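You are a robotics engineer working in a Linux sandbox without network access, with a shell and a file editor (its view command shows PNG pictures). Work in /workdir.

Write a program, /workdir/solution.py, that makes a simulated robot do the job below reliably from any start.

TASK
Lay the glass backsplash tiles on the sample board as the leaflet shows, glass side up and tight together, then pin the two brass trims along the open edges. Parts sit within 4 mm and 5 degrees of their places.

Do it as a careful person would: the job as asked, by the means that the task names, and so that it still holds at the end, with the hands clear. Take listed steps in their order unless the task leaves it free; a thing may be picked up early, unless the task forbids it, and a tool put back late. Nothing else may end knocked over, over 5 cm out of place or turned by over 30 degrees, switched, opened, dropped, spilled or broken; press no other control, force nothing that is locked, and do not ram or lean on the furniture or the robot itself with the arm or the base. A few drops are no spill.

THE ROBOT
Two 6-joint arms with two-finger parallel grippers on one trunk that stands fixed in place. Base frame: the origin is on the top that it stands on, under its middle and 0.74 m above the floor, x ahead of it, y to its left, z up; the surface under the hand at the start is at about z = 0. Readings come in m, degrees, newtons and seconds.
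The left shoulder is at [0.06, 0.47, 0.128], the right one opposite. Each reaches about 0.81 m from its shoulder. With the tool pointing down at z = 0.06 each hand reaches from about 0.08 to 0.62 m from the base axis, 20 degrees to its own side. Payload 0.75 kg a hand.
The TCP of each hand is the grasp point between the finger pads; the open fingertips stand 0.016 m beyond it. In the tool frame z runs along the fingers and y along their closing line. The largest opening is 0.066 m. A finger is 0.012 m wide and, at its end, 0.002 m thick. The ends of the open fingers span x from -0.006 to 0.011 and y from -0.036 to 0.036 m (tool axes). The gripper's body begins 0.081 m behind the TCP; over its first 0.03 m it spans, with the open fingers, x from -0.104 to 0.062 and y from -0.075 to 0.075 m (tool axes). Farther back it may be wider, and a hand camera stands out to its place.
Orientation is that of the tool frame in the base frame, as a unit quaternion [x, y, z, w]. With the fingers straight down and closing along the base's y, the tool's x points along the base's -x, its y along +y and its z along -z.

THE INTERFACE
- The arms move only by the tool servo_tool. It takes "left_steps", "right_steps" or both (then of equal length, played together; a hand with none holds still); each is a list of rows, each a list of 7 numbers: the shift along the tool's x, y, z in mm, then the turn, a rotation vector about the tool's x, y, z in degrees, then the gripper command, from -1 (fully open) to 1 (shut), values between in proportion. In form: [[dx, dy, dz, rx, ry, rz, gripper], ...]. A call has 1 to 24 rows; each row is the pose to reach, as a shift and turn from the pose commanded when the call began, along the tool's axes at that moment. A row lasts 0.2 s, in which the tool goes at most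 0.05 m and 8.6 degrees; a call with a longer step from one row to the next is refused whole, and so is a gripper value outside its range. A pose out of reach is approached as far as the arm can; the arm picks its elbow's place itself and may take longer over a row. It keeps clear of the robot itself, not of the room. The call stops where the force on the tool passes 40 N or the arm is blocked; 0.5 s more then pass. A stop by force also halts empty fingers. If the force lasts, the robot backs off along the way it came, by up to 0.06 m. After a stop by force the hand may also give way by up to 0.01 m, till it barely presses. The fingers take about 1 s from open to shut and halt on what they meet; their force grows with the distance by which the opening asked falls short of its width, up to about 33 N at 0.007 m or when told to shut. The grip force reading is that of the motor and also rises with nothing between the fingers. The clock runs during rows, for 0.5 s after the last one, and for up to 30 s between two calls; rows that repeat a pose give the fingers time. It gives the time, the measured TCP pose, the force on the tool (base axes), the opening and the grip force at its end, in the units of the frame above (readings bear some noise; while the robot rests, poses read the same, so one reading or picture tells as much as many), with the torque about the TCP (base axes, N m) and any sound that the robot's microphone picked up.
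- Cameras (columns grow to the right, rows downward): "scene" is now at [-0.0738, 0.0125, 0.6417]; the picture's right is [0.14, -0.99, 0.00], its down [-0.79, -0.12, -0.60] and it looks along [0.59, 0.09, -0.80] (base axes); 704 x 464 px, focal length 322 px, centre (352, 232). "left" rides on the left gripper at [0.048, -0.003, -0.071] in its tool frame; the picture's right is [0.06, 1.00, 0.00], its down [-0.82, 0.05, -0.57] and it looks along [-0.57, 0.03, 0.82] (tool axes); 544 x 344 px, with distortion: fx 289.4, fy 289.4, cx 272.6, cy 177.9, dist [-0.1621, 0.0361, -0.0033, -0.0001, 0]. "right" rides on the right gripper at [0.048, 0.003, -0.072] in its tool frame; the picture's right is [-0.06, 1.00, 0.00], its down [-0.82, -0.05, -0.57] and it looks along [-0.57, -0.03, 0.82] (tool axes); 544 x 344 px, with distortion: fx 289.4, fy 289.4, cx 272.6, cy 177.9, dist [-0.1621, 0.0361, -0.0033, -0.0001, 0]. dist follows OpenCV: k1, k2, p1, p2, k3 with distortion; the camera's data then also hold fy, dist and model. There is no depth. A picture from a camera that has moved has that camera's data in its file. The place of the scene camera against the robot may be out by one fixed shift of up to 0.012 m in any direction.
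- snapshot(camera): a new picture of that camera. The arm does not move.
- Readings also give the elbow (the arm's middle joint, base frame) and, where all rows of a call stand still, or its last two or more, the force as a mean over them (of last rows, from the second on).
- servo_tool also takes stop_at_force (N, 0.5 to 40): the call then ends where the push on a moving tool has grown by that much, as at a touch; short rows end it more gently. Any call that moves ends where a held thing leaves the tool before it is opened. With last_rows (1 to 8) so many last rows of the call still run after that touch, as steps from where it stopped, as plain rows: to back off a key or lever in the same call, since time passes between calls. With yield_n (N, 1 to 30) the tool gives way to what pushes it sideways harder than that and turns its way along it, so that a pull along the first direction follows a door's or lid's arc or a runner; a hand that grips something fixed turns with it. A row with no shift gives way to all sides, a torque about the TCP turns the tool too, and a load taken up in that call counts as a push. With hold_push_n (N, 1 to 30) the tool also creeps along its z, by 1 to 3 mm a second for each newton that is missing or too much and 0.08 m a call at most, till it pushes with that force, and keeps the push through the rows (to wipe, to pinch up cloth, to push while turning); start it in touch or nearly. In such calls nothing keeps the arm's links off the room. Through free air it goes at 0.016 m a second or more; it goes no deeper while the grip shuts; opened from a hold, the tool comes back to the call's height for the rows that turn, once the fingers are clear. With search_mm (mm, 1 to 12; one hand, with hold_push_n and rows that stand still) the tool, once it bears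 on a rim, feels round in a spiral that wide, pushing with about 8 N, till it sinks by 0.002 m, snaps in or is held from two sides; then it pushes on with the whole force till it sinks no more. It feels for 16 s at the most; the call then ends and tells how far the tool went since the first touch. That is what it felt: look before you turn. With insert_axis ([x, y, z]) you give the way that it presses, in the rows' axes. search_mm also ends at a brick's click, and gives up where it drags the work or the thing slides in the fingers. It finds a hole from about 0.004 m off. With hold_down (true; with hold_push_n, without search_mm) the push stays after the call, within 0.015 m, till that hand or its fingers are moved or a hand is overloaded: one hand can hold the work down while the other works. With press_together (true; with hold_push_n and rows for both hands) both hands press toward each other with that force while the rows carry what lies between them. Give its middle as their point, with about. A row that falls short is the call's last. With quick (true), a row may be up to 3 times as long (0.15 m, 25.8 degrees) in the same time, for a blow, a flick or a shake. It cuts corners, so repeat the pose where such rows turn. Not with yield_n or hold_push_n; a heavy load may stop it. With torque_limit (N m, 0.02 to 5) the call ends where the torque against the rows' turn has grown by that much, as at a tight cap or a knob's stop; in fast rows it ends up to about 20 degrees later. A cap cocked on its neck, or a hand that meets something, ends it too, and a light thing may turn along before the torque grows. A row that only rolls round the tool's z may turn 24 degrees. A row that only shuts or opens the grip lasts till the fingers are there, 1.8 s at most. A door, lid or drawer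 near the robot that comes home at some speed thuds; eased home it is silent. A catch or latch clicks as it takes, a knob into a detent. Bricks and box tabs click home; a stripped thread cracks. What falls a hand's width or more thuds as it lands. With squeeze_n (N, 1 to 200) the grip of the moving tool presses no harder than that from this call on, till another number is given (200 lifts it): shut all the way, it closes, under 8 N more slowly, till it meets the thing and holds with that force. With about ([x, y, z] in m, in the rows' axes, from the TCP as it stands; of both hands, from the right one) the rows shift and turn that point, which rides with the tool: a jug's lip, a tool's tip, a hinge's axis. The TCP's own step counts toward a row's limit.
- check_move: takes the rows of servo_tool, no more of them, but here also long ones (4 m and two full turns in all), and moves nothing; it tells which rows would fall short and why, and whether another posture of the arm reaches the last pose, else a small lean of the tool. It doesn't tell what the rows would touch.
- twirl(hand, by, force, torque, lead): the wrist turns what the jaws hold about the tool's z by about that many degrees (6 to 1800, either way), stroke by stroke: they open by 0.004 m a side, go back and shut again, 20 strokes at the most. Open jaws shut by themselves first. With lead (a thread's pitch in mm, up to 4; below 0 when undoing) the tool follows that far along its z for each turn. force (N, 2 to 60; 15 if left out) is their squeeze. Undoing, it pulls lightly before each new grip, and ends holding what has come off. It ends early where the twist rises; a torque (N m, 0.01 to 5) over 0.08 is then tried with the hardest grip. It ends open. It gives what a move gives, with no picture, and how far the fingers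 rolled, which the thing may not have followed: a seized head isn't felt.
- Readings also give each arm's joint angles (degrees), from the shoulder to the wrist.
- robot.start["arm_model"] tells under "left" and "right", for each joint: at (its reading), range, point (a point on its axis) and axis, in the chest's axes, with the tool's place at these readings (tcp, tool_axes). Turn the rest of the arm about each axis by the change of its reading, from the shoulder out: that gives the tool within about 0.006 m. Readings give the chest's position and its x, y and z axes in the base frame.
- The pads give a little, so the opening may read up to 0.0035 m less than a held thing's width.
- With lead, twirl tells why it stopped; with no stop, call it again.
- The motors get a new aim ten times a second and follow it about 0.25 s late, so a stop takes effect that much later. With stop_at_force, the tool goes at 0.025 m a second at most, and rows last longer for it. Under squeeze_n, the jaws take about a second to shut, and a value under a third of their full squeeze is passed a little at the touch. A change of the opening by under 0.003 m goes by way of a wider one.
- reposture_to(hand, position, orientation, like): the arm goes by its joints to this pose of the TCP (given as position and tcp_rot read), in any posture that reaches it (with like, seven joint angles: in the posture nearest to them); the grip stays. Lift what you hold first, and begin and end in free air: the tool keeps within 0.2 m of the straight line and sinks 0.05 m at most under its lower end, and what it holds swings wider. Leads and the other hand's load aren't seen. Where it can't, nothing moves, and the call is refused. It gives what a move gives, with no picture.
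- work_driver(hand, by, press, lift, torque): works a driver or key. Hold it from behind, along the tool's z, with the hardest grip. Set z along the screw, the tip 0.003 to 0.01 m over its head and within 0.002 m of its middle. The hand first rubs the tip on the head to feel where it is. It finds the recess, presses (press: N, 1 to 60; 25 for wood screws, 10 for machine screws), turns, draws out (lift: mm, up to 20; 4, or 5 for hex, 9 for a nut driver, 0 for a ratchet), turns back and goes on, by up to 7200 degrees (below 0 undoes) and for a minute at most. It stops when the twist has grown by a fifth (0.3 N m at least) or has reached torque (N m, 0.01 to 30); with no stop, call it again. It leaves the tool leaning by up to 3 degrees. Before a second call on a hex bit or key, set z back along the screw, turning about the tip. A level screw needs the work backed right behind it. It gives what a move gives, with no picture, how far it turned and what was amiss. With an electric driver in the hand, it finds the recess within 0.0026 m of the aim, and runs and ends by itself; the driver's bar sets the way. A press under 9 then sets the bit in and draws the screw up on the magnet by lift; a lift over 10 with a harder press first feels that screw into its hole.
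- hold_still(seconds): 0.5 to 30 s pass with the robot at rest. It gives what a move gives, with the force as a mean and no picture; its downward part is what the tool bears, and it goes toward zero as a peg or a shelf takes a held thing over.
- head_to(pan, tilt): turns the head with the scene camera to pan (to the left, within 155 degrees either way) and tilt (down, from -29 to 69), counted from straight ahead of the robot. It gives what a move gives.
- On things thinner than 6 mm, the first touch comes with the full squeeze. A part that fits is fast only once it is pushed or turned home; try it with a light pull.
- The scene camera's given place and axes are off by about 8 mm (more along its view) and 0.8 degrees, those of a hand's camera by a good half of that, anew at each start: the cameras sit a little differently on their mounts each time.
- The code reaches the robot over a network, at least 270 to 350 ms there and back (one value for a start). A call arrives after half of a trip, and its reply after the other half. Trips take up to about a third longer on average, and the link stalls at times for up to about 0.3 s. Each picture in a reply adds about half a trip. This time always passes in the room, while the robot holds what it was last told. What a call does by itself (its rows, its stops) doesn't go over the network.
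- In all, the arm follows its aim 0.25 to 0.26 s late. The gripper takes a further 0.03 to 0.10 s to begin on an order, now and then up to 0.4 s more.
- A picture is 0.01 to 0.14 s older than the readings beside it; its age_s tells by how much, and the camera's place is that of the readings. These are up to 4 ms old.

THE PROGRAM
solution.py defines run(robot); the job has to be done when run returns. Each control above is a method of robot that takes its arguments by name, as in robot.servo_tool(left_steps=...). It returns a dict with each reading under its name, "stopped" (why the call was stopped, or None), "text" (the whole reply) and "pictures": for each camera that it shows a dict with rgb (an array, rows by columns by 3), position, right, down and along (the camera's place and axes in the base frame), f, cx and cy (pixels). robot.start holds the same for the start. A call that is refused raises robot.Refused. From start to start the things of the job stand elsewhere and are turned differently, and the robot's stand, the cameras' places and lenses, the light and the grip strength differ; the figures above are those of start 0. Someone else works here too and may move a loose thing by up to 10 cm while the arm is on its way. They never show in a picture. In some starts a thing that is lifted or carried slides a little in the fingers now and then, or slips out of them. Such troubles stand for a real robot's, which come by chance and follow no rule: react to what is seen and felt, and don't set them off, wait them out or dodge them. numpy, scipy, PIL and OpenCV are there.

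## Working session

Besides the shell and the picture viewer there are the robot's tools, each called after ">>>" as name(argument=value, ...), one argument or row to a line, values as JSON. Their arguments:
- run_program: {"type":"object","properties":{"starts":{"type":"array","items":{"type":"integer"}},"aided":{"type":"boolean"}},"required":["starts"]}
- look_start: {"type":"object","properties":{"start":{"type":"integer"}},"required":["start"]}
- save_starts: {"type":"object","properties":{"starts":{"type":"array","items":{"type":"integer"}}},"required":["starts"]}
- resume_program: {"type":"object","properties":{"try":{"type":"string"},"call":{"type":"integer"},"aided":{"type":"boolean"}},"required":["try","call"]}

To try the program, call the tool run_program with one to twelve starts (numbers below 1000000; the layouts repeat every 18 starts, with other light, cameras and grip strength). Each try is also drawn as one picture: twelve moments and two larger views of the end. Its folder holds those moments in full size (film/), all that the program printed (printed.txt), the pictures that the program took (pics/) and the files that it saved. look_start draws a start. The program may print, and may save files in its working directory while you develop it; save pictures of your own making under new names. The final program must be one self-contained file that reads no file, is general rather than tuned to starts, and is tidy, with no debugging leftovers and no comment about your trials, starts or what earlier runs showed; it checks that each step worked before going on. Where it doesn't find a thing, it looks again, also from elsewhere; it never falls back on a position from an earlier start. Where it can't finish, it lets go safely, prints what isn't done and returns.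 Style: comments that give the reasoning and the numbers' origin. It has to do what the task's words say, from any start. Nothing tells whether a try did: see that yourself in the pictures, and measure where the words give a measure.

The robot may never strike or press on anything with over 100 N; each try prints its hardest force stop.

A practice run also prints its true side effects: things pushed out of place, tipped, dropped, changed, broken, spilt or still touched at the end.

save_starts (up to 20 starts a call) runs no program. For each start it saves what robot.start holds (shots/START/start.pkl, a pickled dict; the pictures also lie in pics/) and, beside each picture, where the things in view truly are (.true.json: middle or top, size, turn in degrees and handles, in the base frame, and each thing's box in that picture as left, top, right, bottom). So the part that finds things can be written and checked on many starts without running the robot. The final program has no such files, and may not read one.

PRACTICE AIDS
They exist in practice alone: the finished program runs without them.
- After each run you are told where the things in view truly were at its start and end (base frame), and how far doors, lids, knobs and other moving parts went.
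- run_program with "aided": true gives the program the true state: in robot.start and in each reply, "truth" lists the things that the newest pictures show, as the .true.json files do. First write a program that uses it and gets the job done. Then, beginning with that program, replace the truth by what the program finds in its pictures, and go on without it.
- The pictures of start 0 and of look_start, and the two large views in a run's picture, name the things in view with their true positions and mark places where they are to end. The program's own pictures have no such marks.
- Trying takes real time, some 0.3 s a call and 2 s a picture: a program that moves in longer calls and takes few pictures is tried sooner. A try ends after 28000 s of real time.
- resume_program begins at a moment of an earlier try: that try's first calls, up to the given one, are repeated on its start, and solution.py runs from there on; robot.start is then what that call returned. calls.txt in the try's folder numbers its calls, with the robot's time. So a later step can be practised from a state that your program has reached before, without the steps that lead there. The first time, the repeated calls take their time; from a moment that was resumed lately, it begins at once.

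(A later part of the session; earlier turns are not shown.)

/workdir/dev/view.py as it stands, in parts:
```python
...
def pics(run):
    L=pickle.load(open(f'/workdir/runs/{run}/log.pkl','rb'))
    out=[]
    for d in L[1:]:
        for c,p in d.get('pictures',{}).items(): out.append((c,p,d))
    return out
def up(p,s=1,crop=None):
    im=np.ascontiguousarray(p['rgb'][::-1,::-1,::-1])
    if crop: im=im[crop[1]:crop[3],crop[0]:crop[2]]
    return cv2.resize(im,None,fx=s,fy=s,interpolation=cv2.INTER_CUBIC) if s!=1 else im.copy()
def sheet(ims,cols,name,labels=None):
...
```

View /workdir/v/a.png

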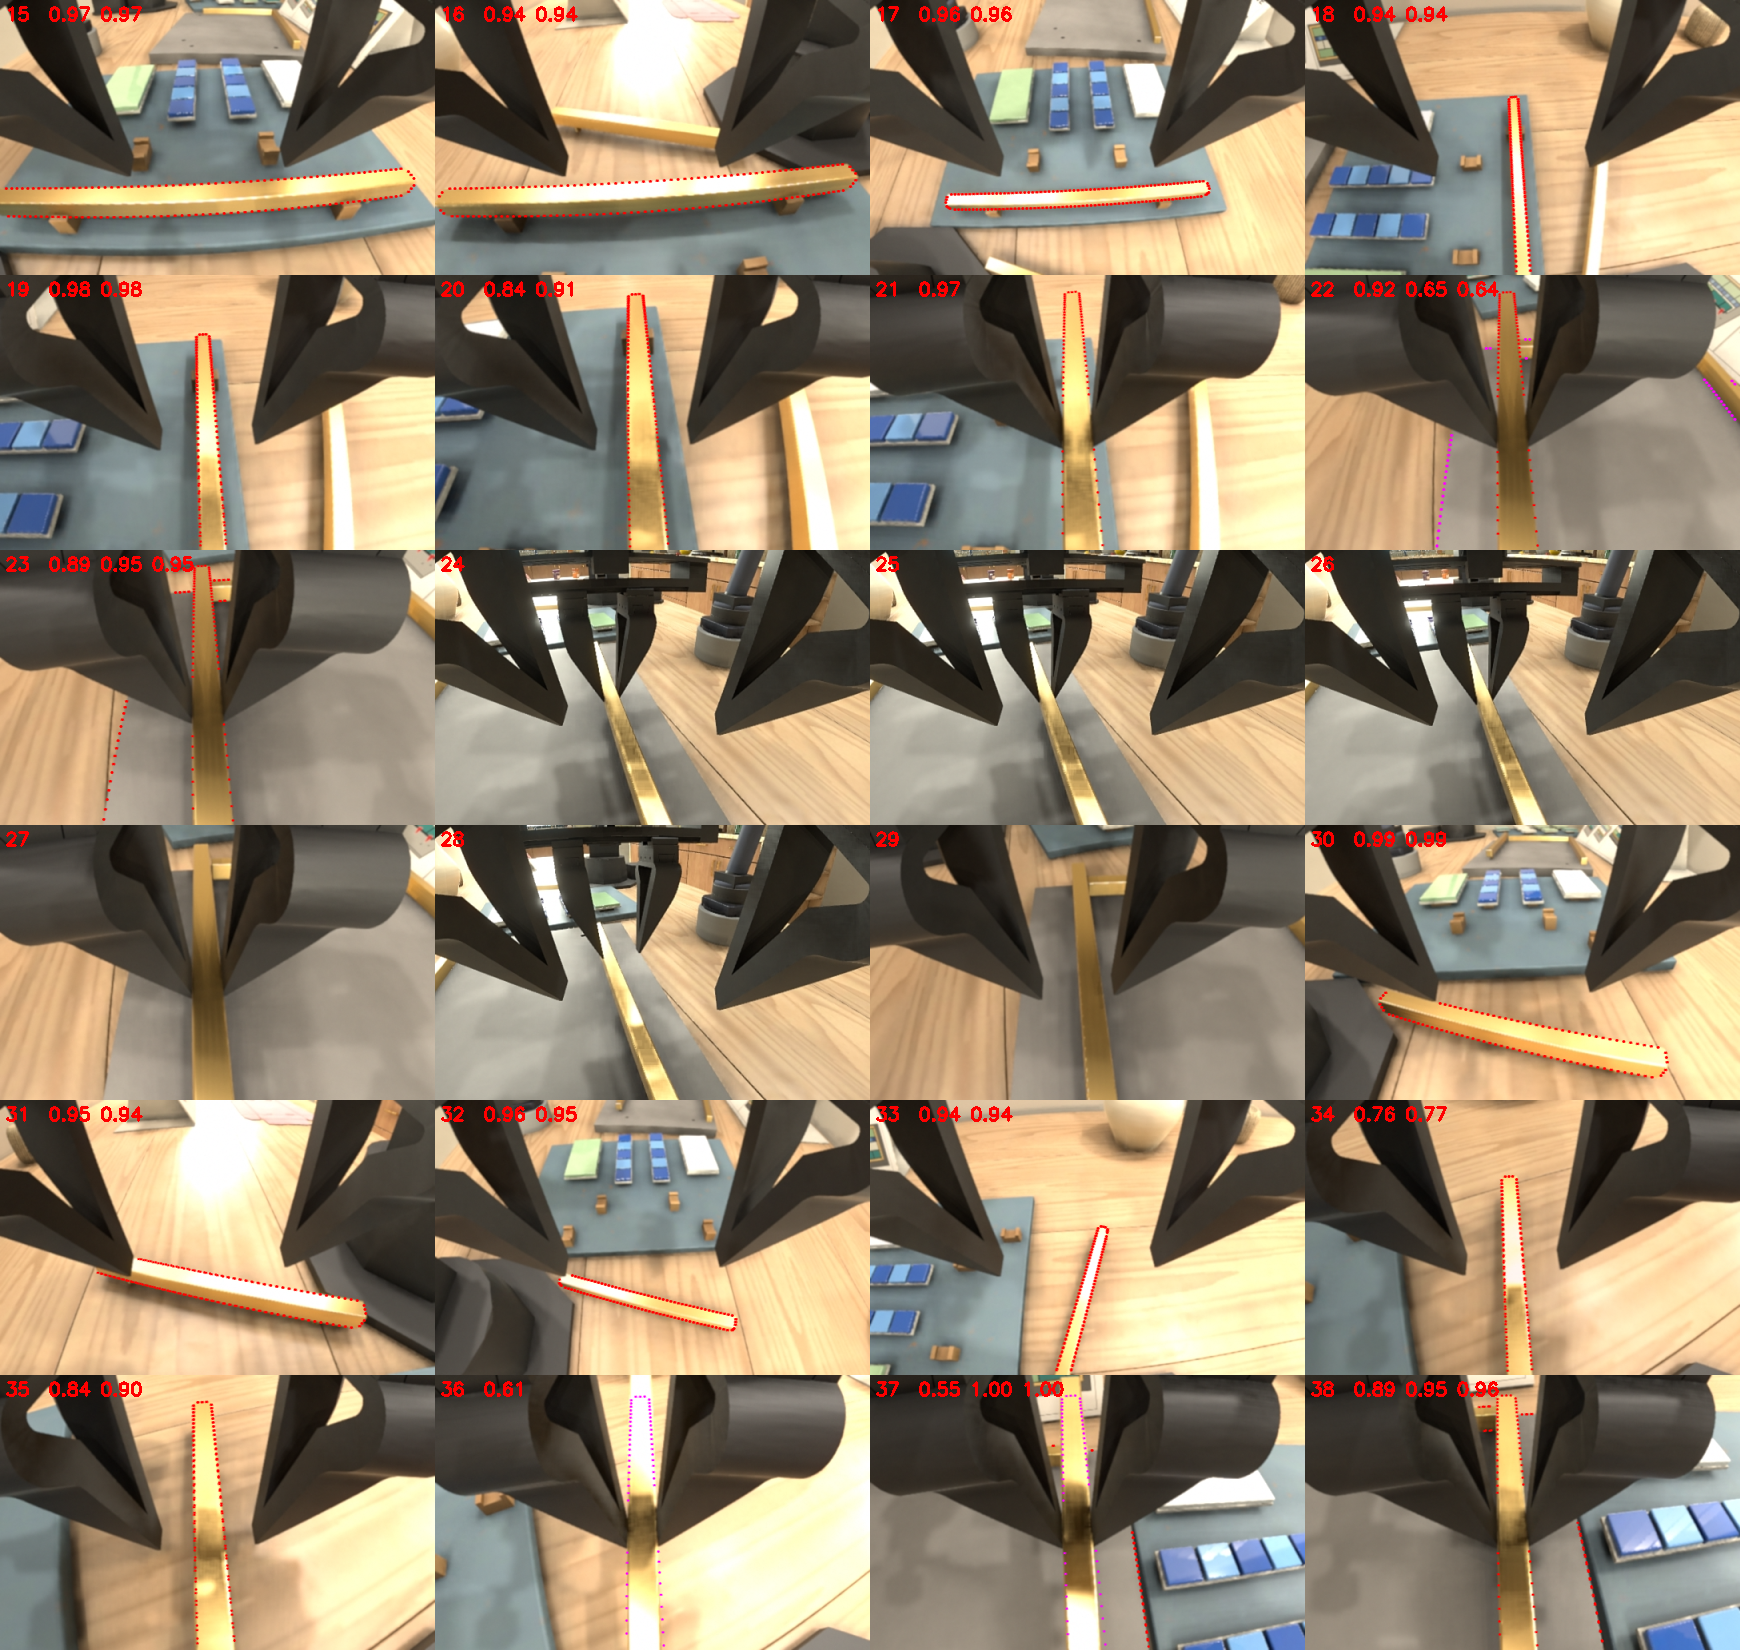

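```bash
cd /workdir && ls runs/002_start1/pics | head -40; ls runs/003_start0/pics | head -8; cat dev/e1.py dev/view.py; python3 - <<'E'
import cv2
im=cv2.imread('start0/pics/000_scene.png');print(im.shape)
E
```

```text
000_left.json
000_left.png
000_right.json
000_right.png
000_scene.json
000_scene.png
000_left.json
000_left.png
000_right.json
000_right.png
000_scene.json
000_scene.png
002_left.json
002_left.png
def run(robot):
    print(os.getcwd(), os.path.exists('/workdir/dev'), [a for a in dir(robot) if not a.startswith('_')])
    e=Ex(robot)
    try:
        r=e.goto('left',T(down(-20,30),[0.36,0.2,0.25]));print(r['text'])
        r=e.snap('left');print(r['text']);print(r.keys())
        e.goto('left',T(down(-5,45),[0.45,0.17,0.26]));e.snap('left')
        e.goto('left',T(down(-5,45),[0.45,0.17,0.17]));e.snap('left')
        e.goto('left',T(down(-25,45),[0.45,0.1,0.17]));e.snap('left')
        e.goto('left',T(down(-25,45),[0.45,0.1,0.27]));e.snap('left')
        e.goto('left',T(down(-20,-25),[0.33,0.15,0.27]));e.snap('left')
        e.goto('left',T(down(0,0),[0.33,0.45,0.2]));e.snap('left')
        e.goto('left',T(down(0,15),[0.33,0.5,0.1]));e.snap('left')
        e.goto('right',T(down(0,0),[0.2,-0.25,0.2]));e.snap('right')
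        e.goto('right',T(down(90,10),[0.34,-0.42,0.12]));e.snap('right')
        e.goto('right',T(down(90,30),[0.42,-0.45,0.06]));e.snap('right')
        e.goto('right',T(down(90,0),[0.35,-0.3,0.15]));e.snap('right')
        e.goto('right',T(down(70,0),[0.3,-0.03,0.15]));e.snap('right')
        e.goto('right',T(down(70,0),[0.3,-0.03,0.15]),grip=1,hold=5);e.snap('right')
    finally:
        e.save()
import pickle,cv2,numpy as np,sys
def pics(run):
    L=pickle.load(open(f'/workdir/runs/{run}/log.pkl','rb'))
    out=[]
    for d in L[1:]:
        for c,p in d.get('pictures',{}).items(): out.append((c,p,d))
    return out
def up(p,s=1,crop=None):
    im=np.ascontiguousarray(p['rgb'][::-1,::-1,::-1])
    if crop: im=im[crop[1]:crop[3],crop[0]:crop[2]]
    return cv2.resize(im,None,fx=s,fy=s,interpolation=cv2.INTER_CUBIC) if s!=1 else im.copy()
def sheet(ims,cols,name,labels=None):
    h=max(i.shape[0] for i in ims);w=max(i.shape[1] for i in ims)
    rows=(len(ims)+cols-1)//cols
    S=np.zeros((rows*h,cols*w,3),np.uint8)
    for k,i in enumerate(ims):
        i=i.copy();cv2.putText(i,str(labels[k] if labels else k),(5,20),0,0.6,(0,0,255),2)
        S[k//cols*h:k//cols*h+i.shape[0],k%cols*w:k%cols*w+i.shape[1]]=i
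    cv2.imwrite('/workdir/v/'+name,S)
(464, 704, 3)
```

```bash
cd /workdir && cat runs/011_start4/printed.txt | cut -c1-330; cat runs/007_start4/printed.txt | cut -c1-260 | tail -42
```

```text
6 t=169 p-1 --- over [-0.  -0.1 11.  -0.1  0.   0. ]
7 t=171 p-1 down [0.1 0.  7.8 0.1 0.  0.1] [ 1.6  3.5 -0.7]
9 t=189 p0 search [-1.2 -0.3  2.7 -0.6 -2.5 -0.2] [ 3.  10.2 10.6] 0.0115 ['the right tool went since the first touch: [-0.0001, -0.0022, -0.0012]'] [([0.301, 0.06, 0.017], -98.0, 0), ([0.226, 0.087, 0.023], 82.0, 0)]
15 t=200 p0 --- over [-0.8 -0.6  8.6 -0.1  0.8 -0.1]
16 t=202 p0 down [-1.  -0.5  5.5  0.   0.7  0.1] [ -4.1 -13.8  -5.7]
  [call 17 t=213 stopped: stopped in row 2 (right hand): it sank and bears again, or is held from two sides; the commanded pose is now the measured one]
18 t=213 p1 search [ 2.7  0.3  5.3 -0.7 -3.7 -0.2] [ -4.  -11.1  -4.8] 0.0115 ['the right tool went since the first touch: [-0.0009, 0.0004, 0.002]', 'stopped in row 2 (right hand): it sank and bears again, or is held from two sides; the commanded pose is now the measured one'] [([0.302, 0.063, 0.017], -99.0, 0), ([0.226, 0.091,
23 t=222 p1 --- over [ 0.3  2.5 11.7 -0.   0.1  0. ]
24 t=224 p1 down [ 0.9  2.6 11.   0.  -0.4  0.1] [ 3.1 11.5 10.4]
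  [call 25 t=237 stopped: stopped in row 2 (right hand): it sank and bears again, or is held from two sides; the commanded pose is now the measured one]
26 t=237 p2 search [ 3.   1.1  6.  -0.2 -1.2  0.5] [ 3.4 11.3  8.4] 0.0115 ['the right tool went since the first touch: [0.0014, 0.0017, -0.005]', 'stopped in row 2 (right hand): it sank and bears again, or is held from two sides; the commanded pose is now the measured one'] [([0.302, 0.063, 0.017], -99.0, 0), ([0.225, 0.091, 0.
32 t=248 p2 --- over [-2.6 -1.9 11.6  0.  -0.  -0.1]
33 t=250 p2 down [-2.3 -1.1 10.4 -0.2  0.  -0.1] [1.5 1.1 2. ]
  [call 34 t=257 stopped: stopped in row 2 (right hand): it sank and bears again, or is held from two sides; the commanded pose is now the measured one]
35 t=257 p3 search [ 3.6  0.1  0.8 -0.6 -2.8 -0.5] [1.8 6.6 3.2] 0.0115 ['the right tool went since the first touch: [-0.0015, 0.0016, -0.0092]', 'stopped in row 2 (right hand): it sank and bears again, or is held from two sides; the commanded pose is now the measured one'] [([0.302, 0.063, 0.017], -99.0, 0), ([0.226, 0.091, 0.0
41 t=268 p3 --- over [ 1.1  2.  10.6 -0.   0.1  0.7]
42 t=270 p3 down [ 1.1  2.  10.   0.  -0.4  0.9] [ 3.4 13.6  8.2]
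  [call 43 t=278 stopped: stopped in row 2 (right hand): it sank and bears again, or is held from two sides; the commanded pose is now the measured one]
44 t=278 p4 search [ 3.   2.1  9.6 -0.1 -1.3  0.6] [ -3.8 -14.3  -1.5] 0.0115 ['the right tool went since the first touch: [0.0001, 0.002, -0.0003]', 'stopped in row 2 (right hand): it sank and bears again, or is held from two sides; the commanded pose is now the measured one'] [([0.302, 0.063, 0.017], -99.0, 0), ([0.224, 0.091,
50 t=288 p4 --- over [ 0.5 -1.6 11.8  0.1  0.  -1.4]
51 t=290 p4 down [ 0.6 -1.6 11.7 -0.3 -0.5 -1.3] [-2.  -8.1  1.3]
  [call 52 t=301 stopped: stopped in row 2 (right hand): it sank and bears again, or is held from two sides; the commanded pose is now the measured one]
53 t=301 p5 search [ 2.7 -1.6  6.7 -0.5  2.3 -1.5] [ 3.4 13.2  8.4] 0.0115 ['the right tool went since the first touch: [0.0004, 0.0023, -0.005]', 'stopped in row 2 (right hand): it sank and bears again, or is held from two sides; the commanded pose is now the measured one'] [([0.302, 0.063, 0.017], -99.0, 0), ([0.228, 0.09, 0.0
calls 53 pics 6 sim s 300.8 cpu 1
42 t=100 p16 gap 0.0491
44 t=102 p17 inhand 0.9 [-0.4  1.1  0.4 -0.3  0.2  0.2] 0.0491
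46 t=107 p18 inhand 0.96 [-0.3  0.2 -0.3  0.1 -0.5  0. ] 0.0491
46 t=107 p18 board True [ 0.6  1.2  0.5  0.1 -0.2 -0. ] [1.7 0.7 1.4 0.6 0.5 0.3]
47 t=111 p18 err [-1.5  0.1  0.3  0.3 -0.4 -0.3] [-6.5  7.3 -2.3]
48 t=111 p19 board True [ 0.5  1.7 -1.8 -0.1 -0.5 -0.4] [1.9 0.5 1.1 0.6 0.3 0.2]
49 t=113 p19 slide [  1.6 -12.8   2.1   0.6  -0.3   0.2] [-6.8  4.9 -2.1]
53 t=121 p21 err [-1.5  0.5  1.4  0.1 -0.6 -0.1] [-1.3  3.7  4.6]
55 t=124 p22 pushed [-2.9 -1.  -1.5  0.2  0.1  0.2] [-2.7  0.6  5.2]
58 t=129 p24 board True [-0.4 -1.5  1.9  0.1  0.5  0.4]
58 t=129 p24 truth [('sample boar', [0.302, 0.061, 0.017], -98.0), ('green tile', [0.391, 0.133, 0.024], -98.0)]
60 t=134 p25 tile True [ 0.9 -3.9 -4.8  0.1 -0.   0.5] [0.4 0.1 0.3 0.6 0.6 0.1]
61 t=138 p25 err [ 1.9  2.5 -2.4 -0.6  0.6 -0. ]
62 t=138 p26 tile True [-0.1  0.3  1.6  0.2 -0.1  0.1] [0.4 0.1 0.2 0.4 0.3 0.1]
65 t=143 p26 err [ 0.9 -0.6  2.1  0.5  0.2  0.2]
66 t=145 p26 gap 0.0486
68 t=147 p27 inhand 0.92 [-0.5  0.9  0.  -0.1 -0.2 -0.3] 0.0486
70 t=153 p28 inhand 0.93 [-0.4  0.2 -0.  -0.5 -0.4  0. ] 0.0486
70 t=153 p28 board True [-0.5 -1.8 -0.9 -0.   0.1 -0.1] [0.7 0.5 0.9 0.2 0.3 0.2]
71 t=156 p28 err [-2.7 -0.9 -1.4  0.3 -0.8  0.1] [ 4.8 -7.1  7.5]
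72 t=156 p29 board True [ 0.1  1.1 -0.6 -0.1 -0.2 -0.1] [0.8 0.6 0.7 0.2 0.2 0.2]
73 t=159 p29 slide [ -1.1 -12.8   0.4   0.6  -0.2  -0.2] [-1.7  0.8  2.1]
77 t=167 p31 err [-2.  -0.3  0.6  0.3 -0.3 -0. ] [-3.2  4.2  0.8]
79 t=170 p32 pushed [-2.4 -2.7  0.4  0.3 -0.1  0.3] [ 2.5 -8.7  7.1]
82 t=174 p34 board True [-0.4 -0.6  0.3  0.  -0.   0. ]
82 t=174 p34 truth [('sample boar', [0.302, 0.061, 0.017], -98.0), ('green tile', [0.374, 0.035, 0.028], -101.0)]
84 t=179 p35 tile True [-0.6 -4.9 -4.3 -0.4 -0.7  0.6] [0.1 0.1 0.3 0.8 0.8 0.2]
85 t=183 p35 err [ 0.4  1.5 -2.7 -0.7  0.4 -0.2]
86 t=183 p36 tile True [-0.4  0.4  1.   0.2  0.2  0. ] [0.1 0.1 0.2 0.6 0.4 0.2]
89 t=188 p36 err [-0.  -1.1  1.7  0.3  0.1  0. ]
90 t=190 p36 gap 0.0485
92 t=192 p37 inhand 0.96 [ 1.   1.7 -0.6  0.3  1.2 -0.1] 0.0485
95 t=202 p38 inhand 0.84 [-1.7 -0.3  1.4 -0.8 -4.  -0.2] 0.0485
95 t=202 p38 board True [ 0.9 -1.6  0.3  0.1  0.  -0.1] [0.3 0.3 1.  0.4 0.4 0.1]
96 t=206 p38 err [ 1.3 -0.1 -1.8 -0.2  0.4 -0. ] [ 0.  -2.5  2.9]
97 t=206 p39 board False [0. 0. 0. 0. 0. 0.] [0.3 0.3 1.  0.4 0.4 0.1]
98 t=209 p39 slide [ -1.5 -11.8  -1.6   0.5  -0.   -0.6] [-2.8  0.7 -1.5]
102 t=216 p41 err [ 0.1  1.2 -0.2 -0.1  0.3 -0. ] [-5.2  8.8 -2.1]
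104 t=220 p42 pushed [ 1.3 -0.3  1.2  0.1 -0.3  0.2] [ 2.4 -6.4  1.3]
107 t=224 p44 board True [ 0.2 -0.5 -0.2 -0.1  0.2  0.2]
107 t=224 p44 truth [('sample boar', [0.302, 0.061, 0.017], -98.0), ('green tile', [0.391, 0.133, 0.024], -98.0), ('green tile', [0.374, 0.035, 0.028], -101.0), ('green half ', [0.363, -0.039, 0.024], 80.0)]
calls 111 pics 46 sim s 236.5 cpu 12
```

```bash
cd /workdir && python3 - <<'E'
import sys;sys.path.insert(0,'dev')
from view import *
P=pics('002_start1')
sheet([up(P[i][1],1.6) for i in (1,2,3,4)],2,'a.png')
E
```

```text
Traceback (most recent call last):
  File "<stdin>", line 3, in <module>
  File "/workdir/dev/view.py", line 3, in pics
    L=pickle.load(open(f'/workdir/runs/{run}/log.pkl','rb'))
                  ~~~~^^^^^^^^^^^^^^^^^^^^^^^^^^^^^^^^^^^^^
FileNotFoundError: [Errno 2] No such file or directory: '/workdir/runs/002_start1/log.pkl'
```

View /workdir/v/a.png

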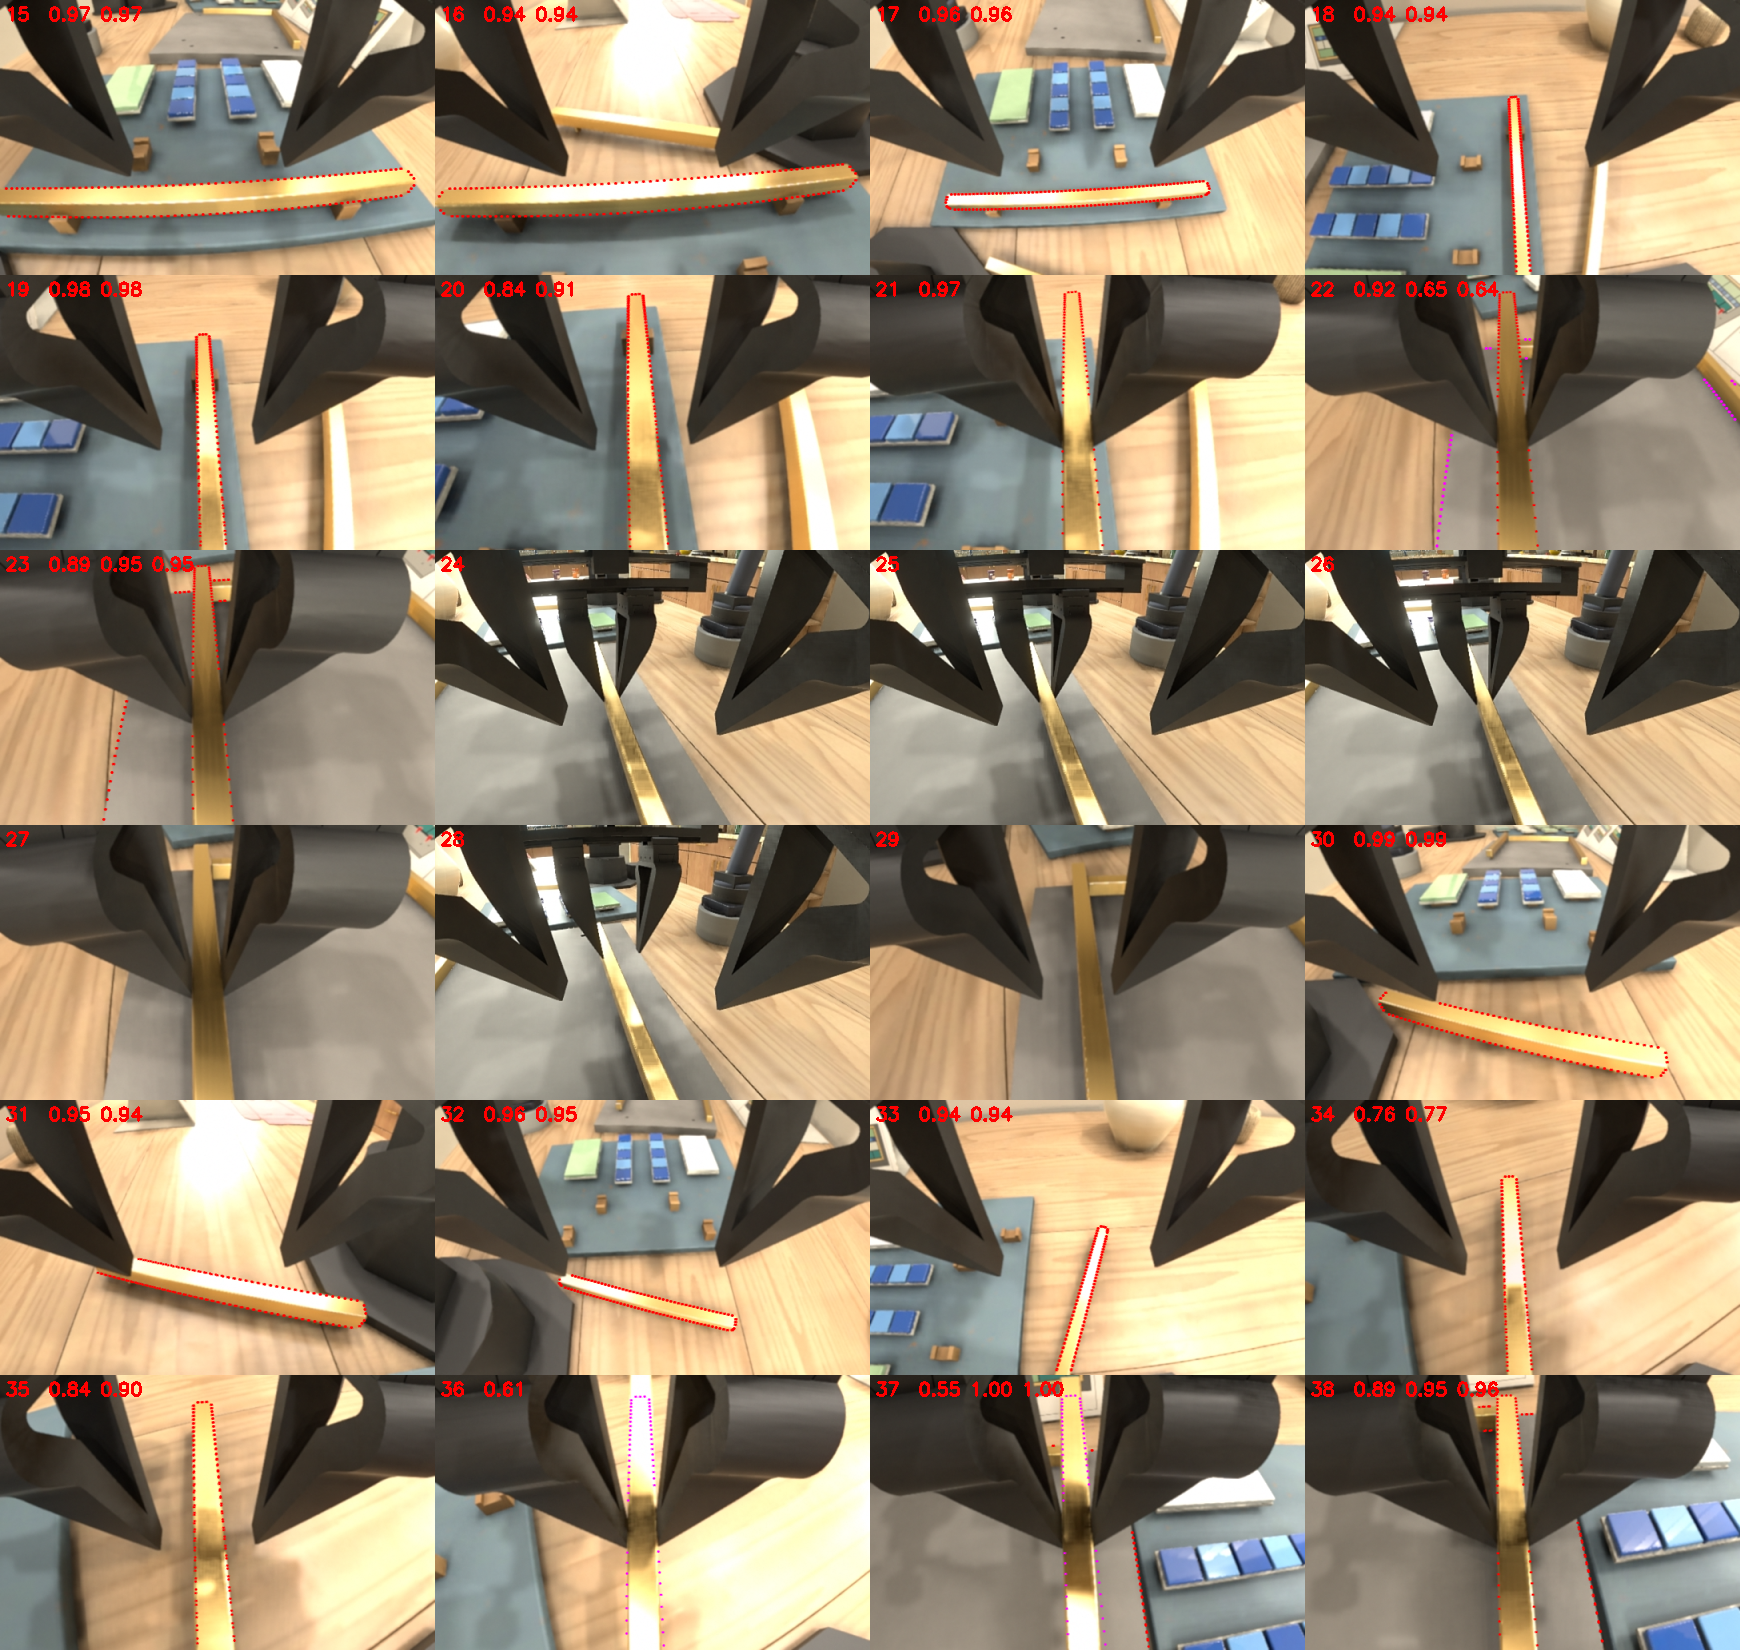

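```bash
cd /workdir && ls -t v; for r in runs/*; do echo $r $(ls $r/pics | wc -l) $(ls $r | tr '\n' ' '); done; python3 - <<'E'
import sys;sys.path.insert(0,'dev')
from view import *
P=pics('003_start0')
print(len(P))
for i,(c,p,d) in enumerate(P[:20]): print(i,c,np.round(p['position'],2),np.round(p['along'],2))
E
```

```text
a.png
h2.png
h1.png
h0.png
sc2.png
sc1.png
sc0.png
runs/002_start1 6 pics
runs/003_start0 34 calls.txt film film.png log.pkl pics printed.txt solution.py
runs/004_start13 106 calls.txt film film.png log.pkl pics printed.txt solution.py
runs/004_start2 106 calls.txt film film.png log.pkl pics printed.txt solution.py
runs/004_start3 106 calls.txt film film.png log.pkl pics printed.txt solution.py
runs/005_start3 38 calls.txt film film.png log.pkl pics printed.txt solution.py
runs/006_start4 10 calls.txt film film.png log.pkl pics printed.txt solution.py
runs/007_start4 98 calls.txt film film.png log.pkl pics printed.txt solution.py
runs/008_start29 6 calls.txt film film.png log.pkl pics printed.txt solution.py
runs/008_start4 6 calls.txt film film.png log.pkl pics printed.txt solution.py
runs/009_start4 6 calls.txt film film.png log.pkl pics printed.txt solution.py
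runs/010_start4 96 calls.txt film film.png log.pkl pics printed.txt solution.py
runs/011_start4 12 calls.txt film film.png log.pkl pics printed.txt solution.py
14
0 left [0.29 0.22 0.29] [ 0.86 -0.27 -0.43]
1 left [0.36 0.18 0.27] [ 0.98 -0.05 -0.18]
2 left [0.36 0.18 0.19] [ 0.99 -0.05 -0.16]
3 left [0.37 0.14 0.18] [ 0.91 -0.37 -0.17]
4 left [0.37 0.13 0.27] [ 0.91 -0.37 -0.2 ]
5 left [0.32 0.15 0.35] [ 0.3  -0.08 -0.95]
6 left [0.3  0.44 0.25] [ 0.66 -0.01 -0.75]
7 left [0.29 0.49 0.14] [ 0.84 -0.   -0.54]
8 right [ 0.16 -0.25  0.27] [ 0.57 -0.04 -0.82]
9 right [ 0.34 -0.48  0.18] [ 0.03  0.72 -0.69]
10 right [ 0.42 -0.53  0.1 ] [ 0.03  0.91 -0.4 ]
11 right [ 0.35 -0.35  0.22] [ 0.02  0.58 -0.81]
12 right [ 0.28 -0.08  0.22] [ 0.23  0.54 -0.81]
13 right [ 0.28 -0.08  0.23] [ 0.23  0.53 -0.81]
```

```bash
cd /workdir && python3 - <<'E'
import sys;sys.path.insert(0,'dev')
from view import *
P=pics('003_start0')
sheet([up(P[i][1],2) for i in (2,3)],1,'a.png')
E
```

```text
(no output)
```

View /workdir/v/a.png

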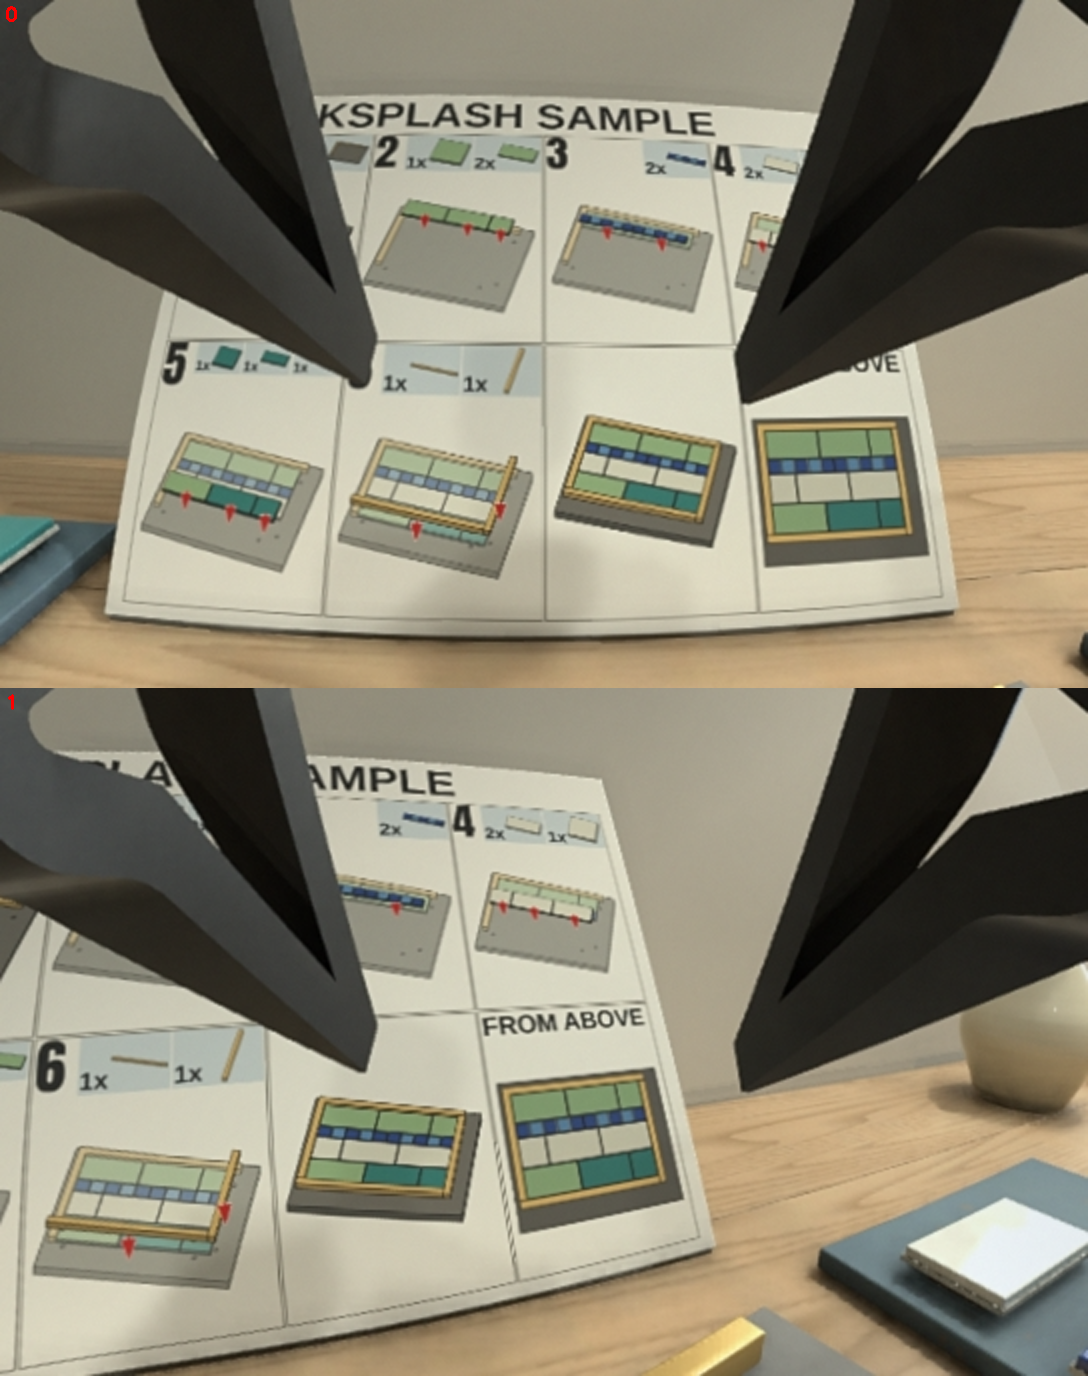

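```bash
cd /workdir
python3 - <<'E'
import sys;sys.path.insert(0,'dev')
from view import *
P=pics('005_start3')
print(len(P))
sheet([up(P[i][1],0.8) for i in range(min(16,len(P)))],4,'a.png')
E
```

```text
16
```

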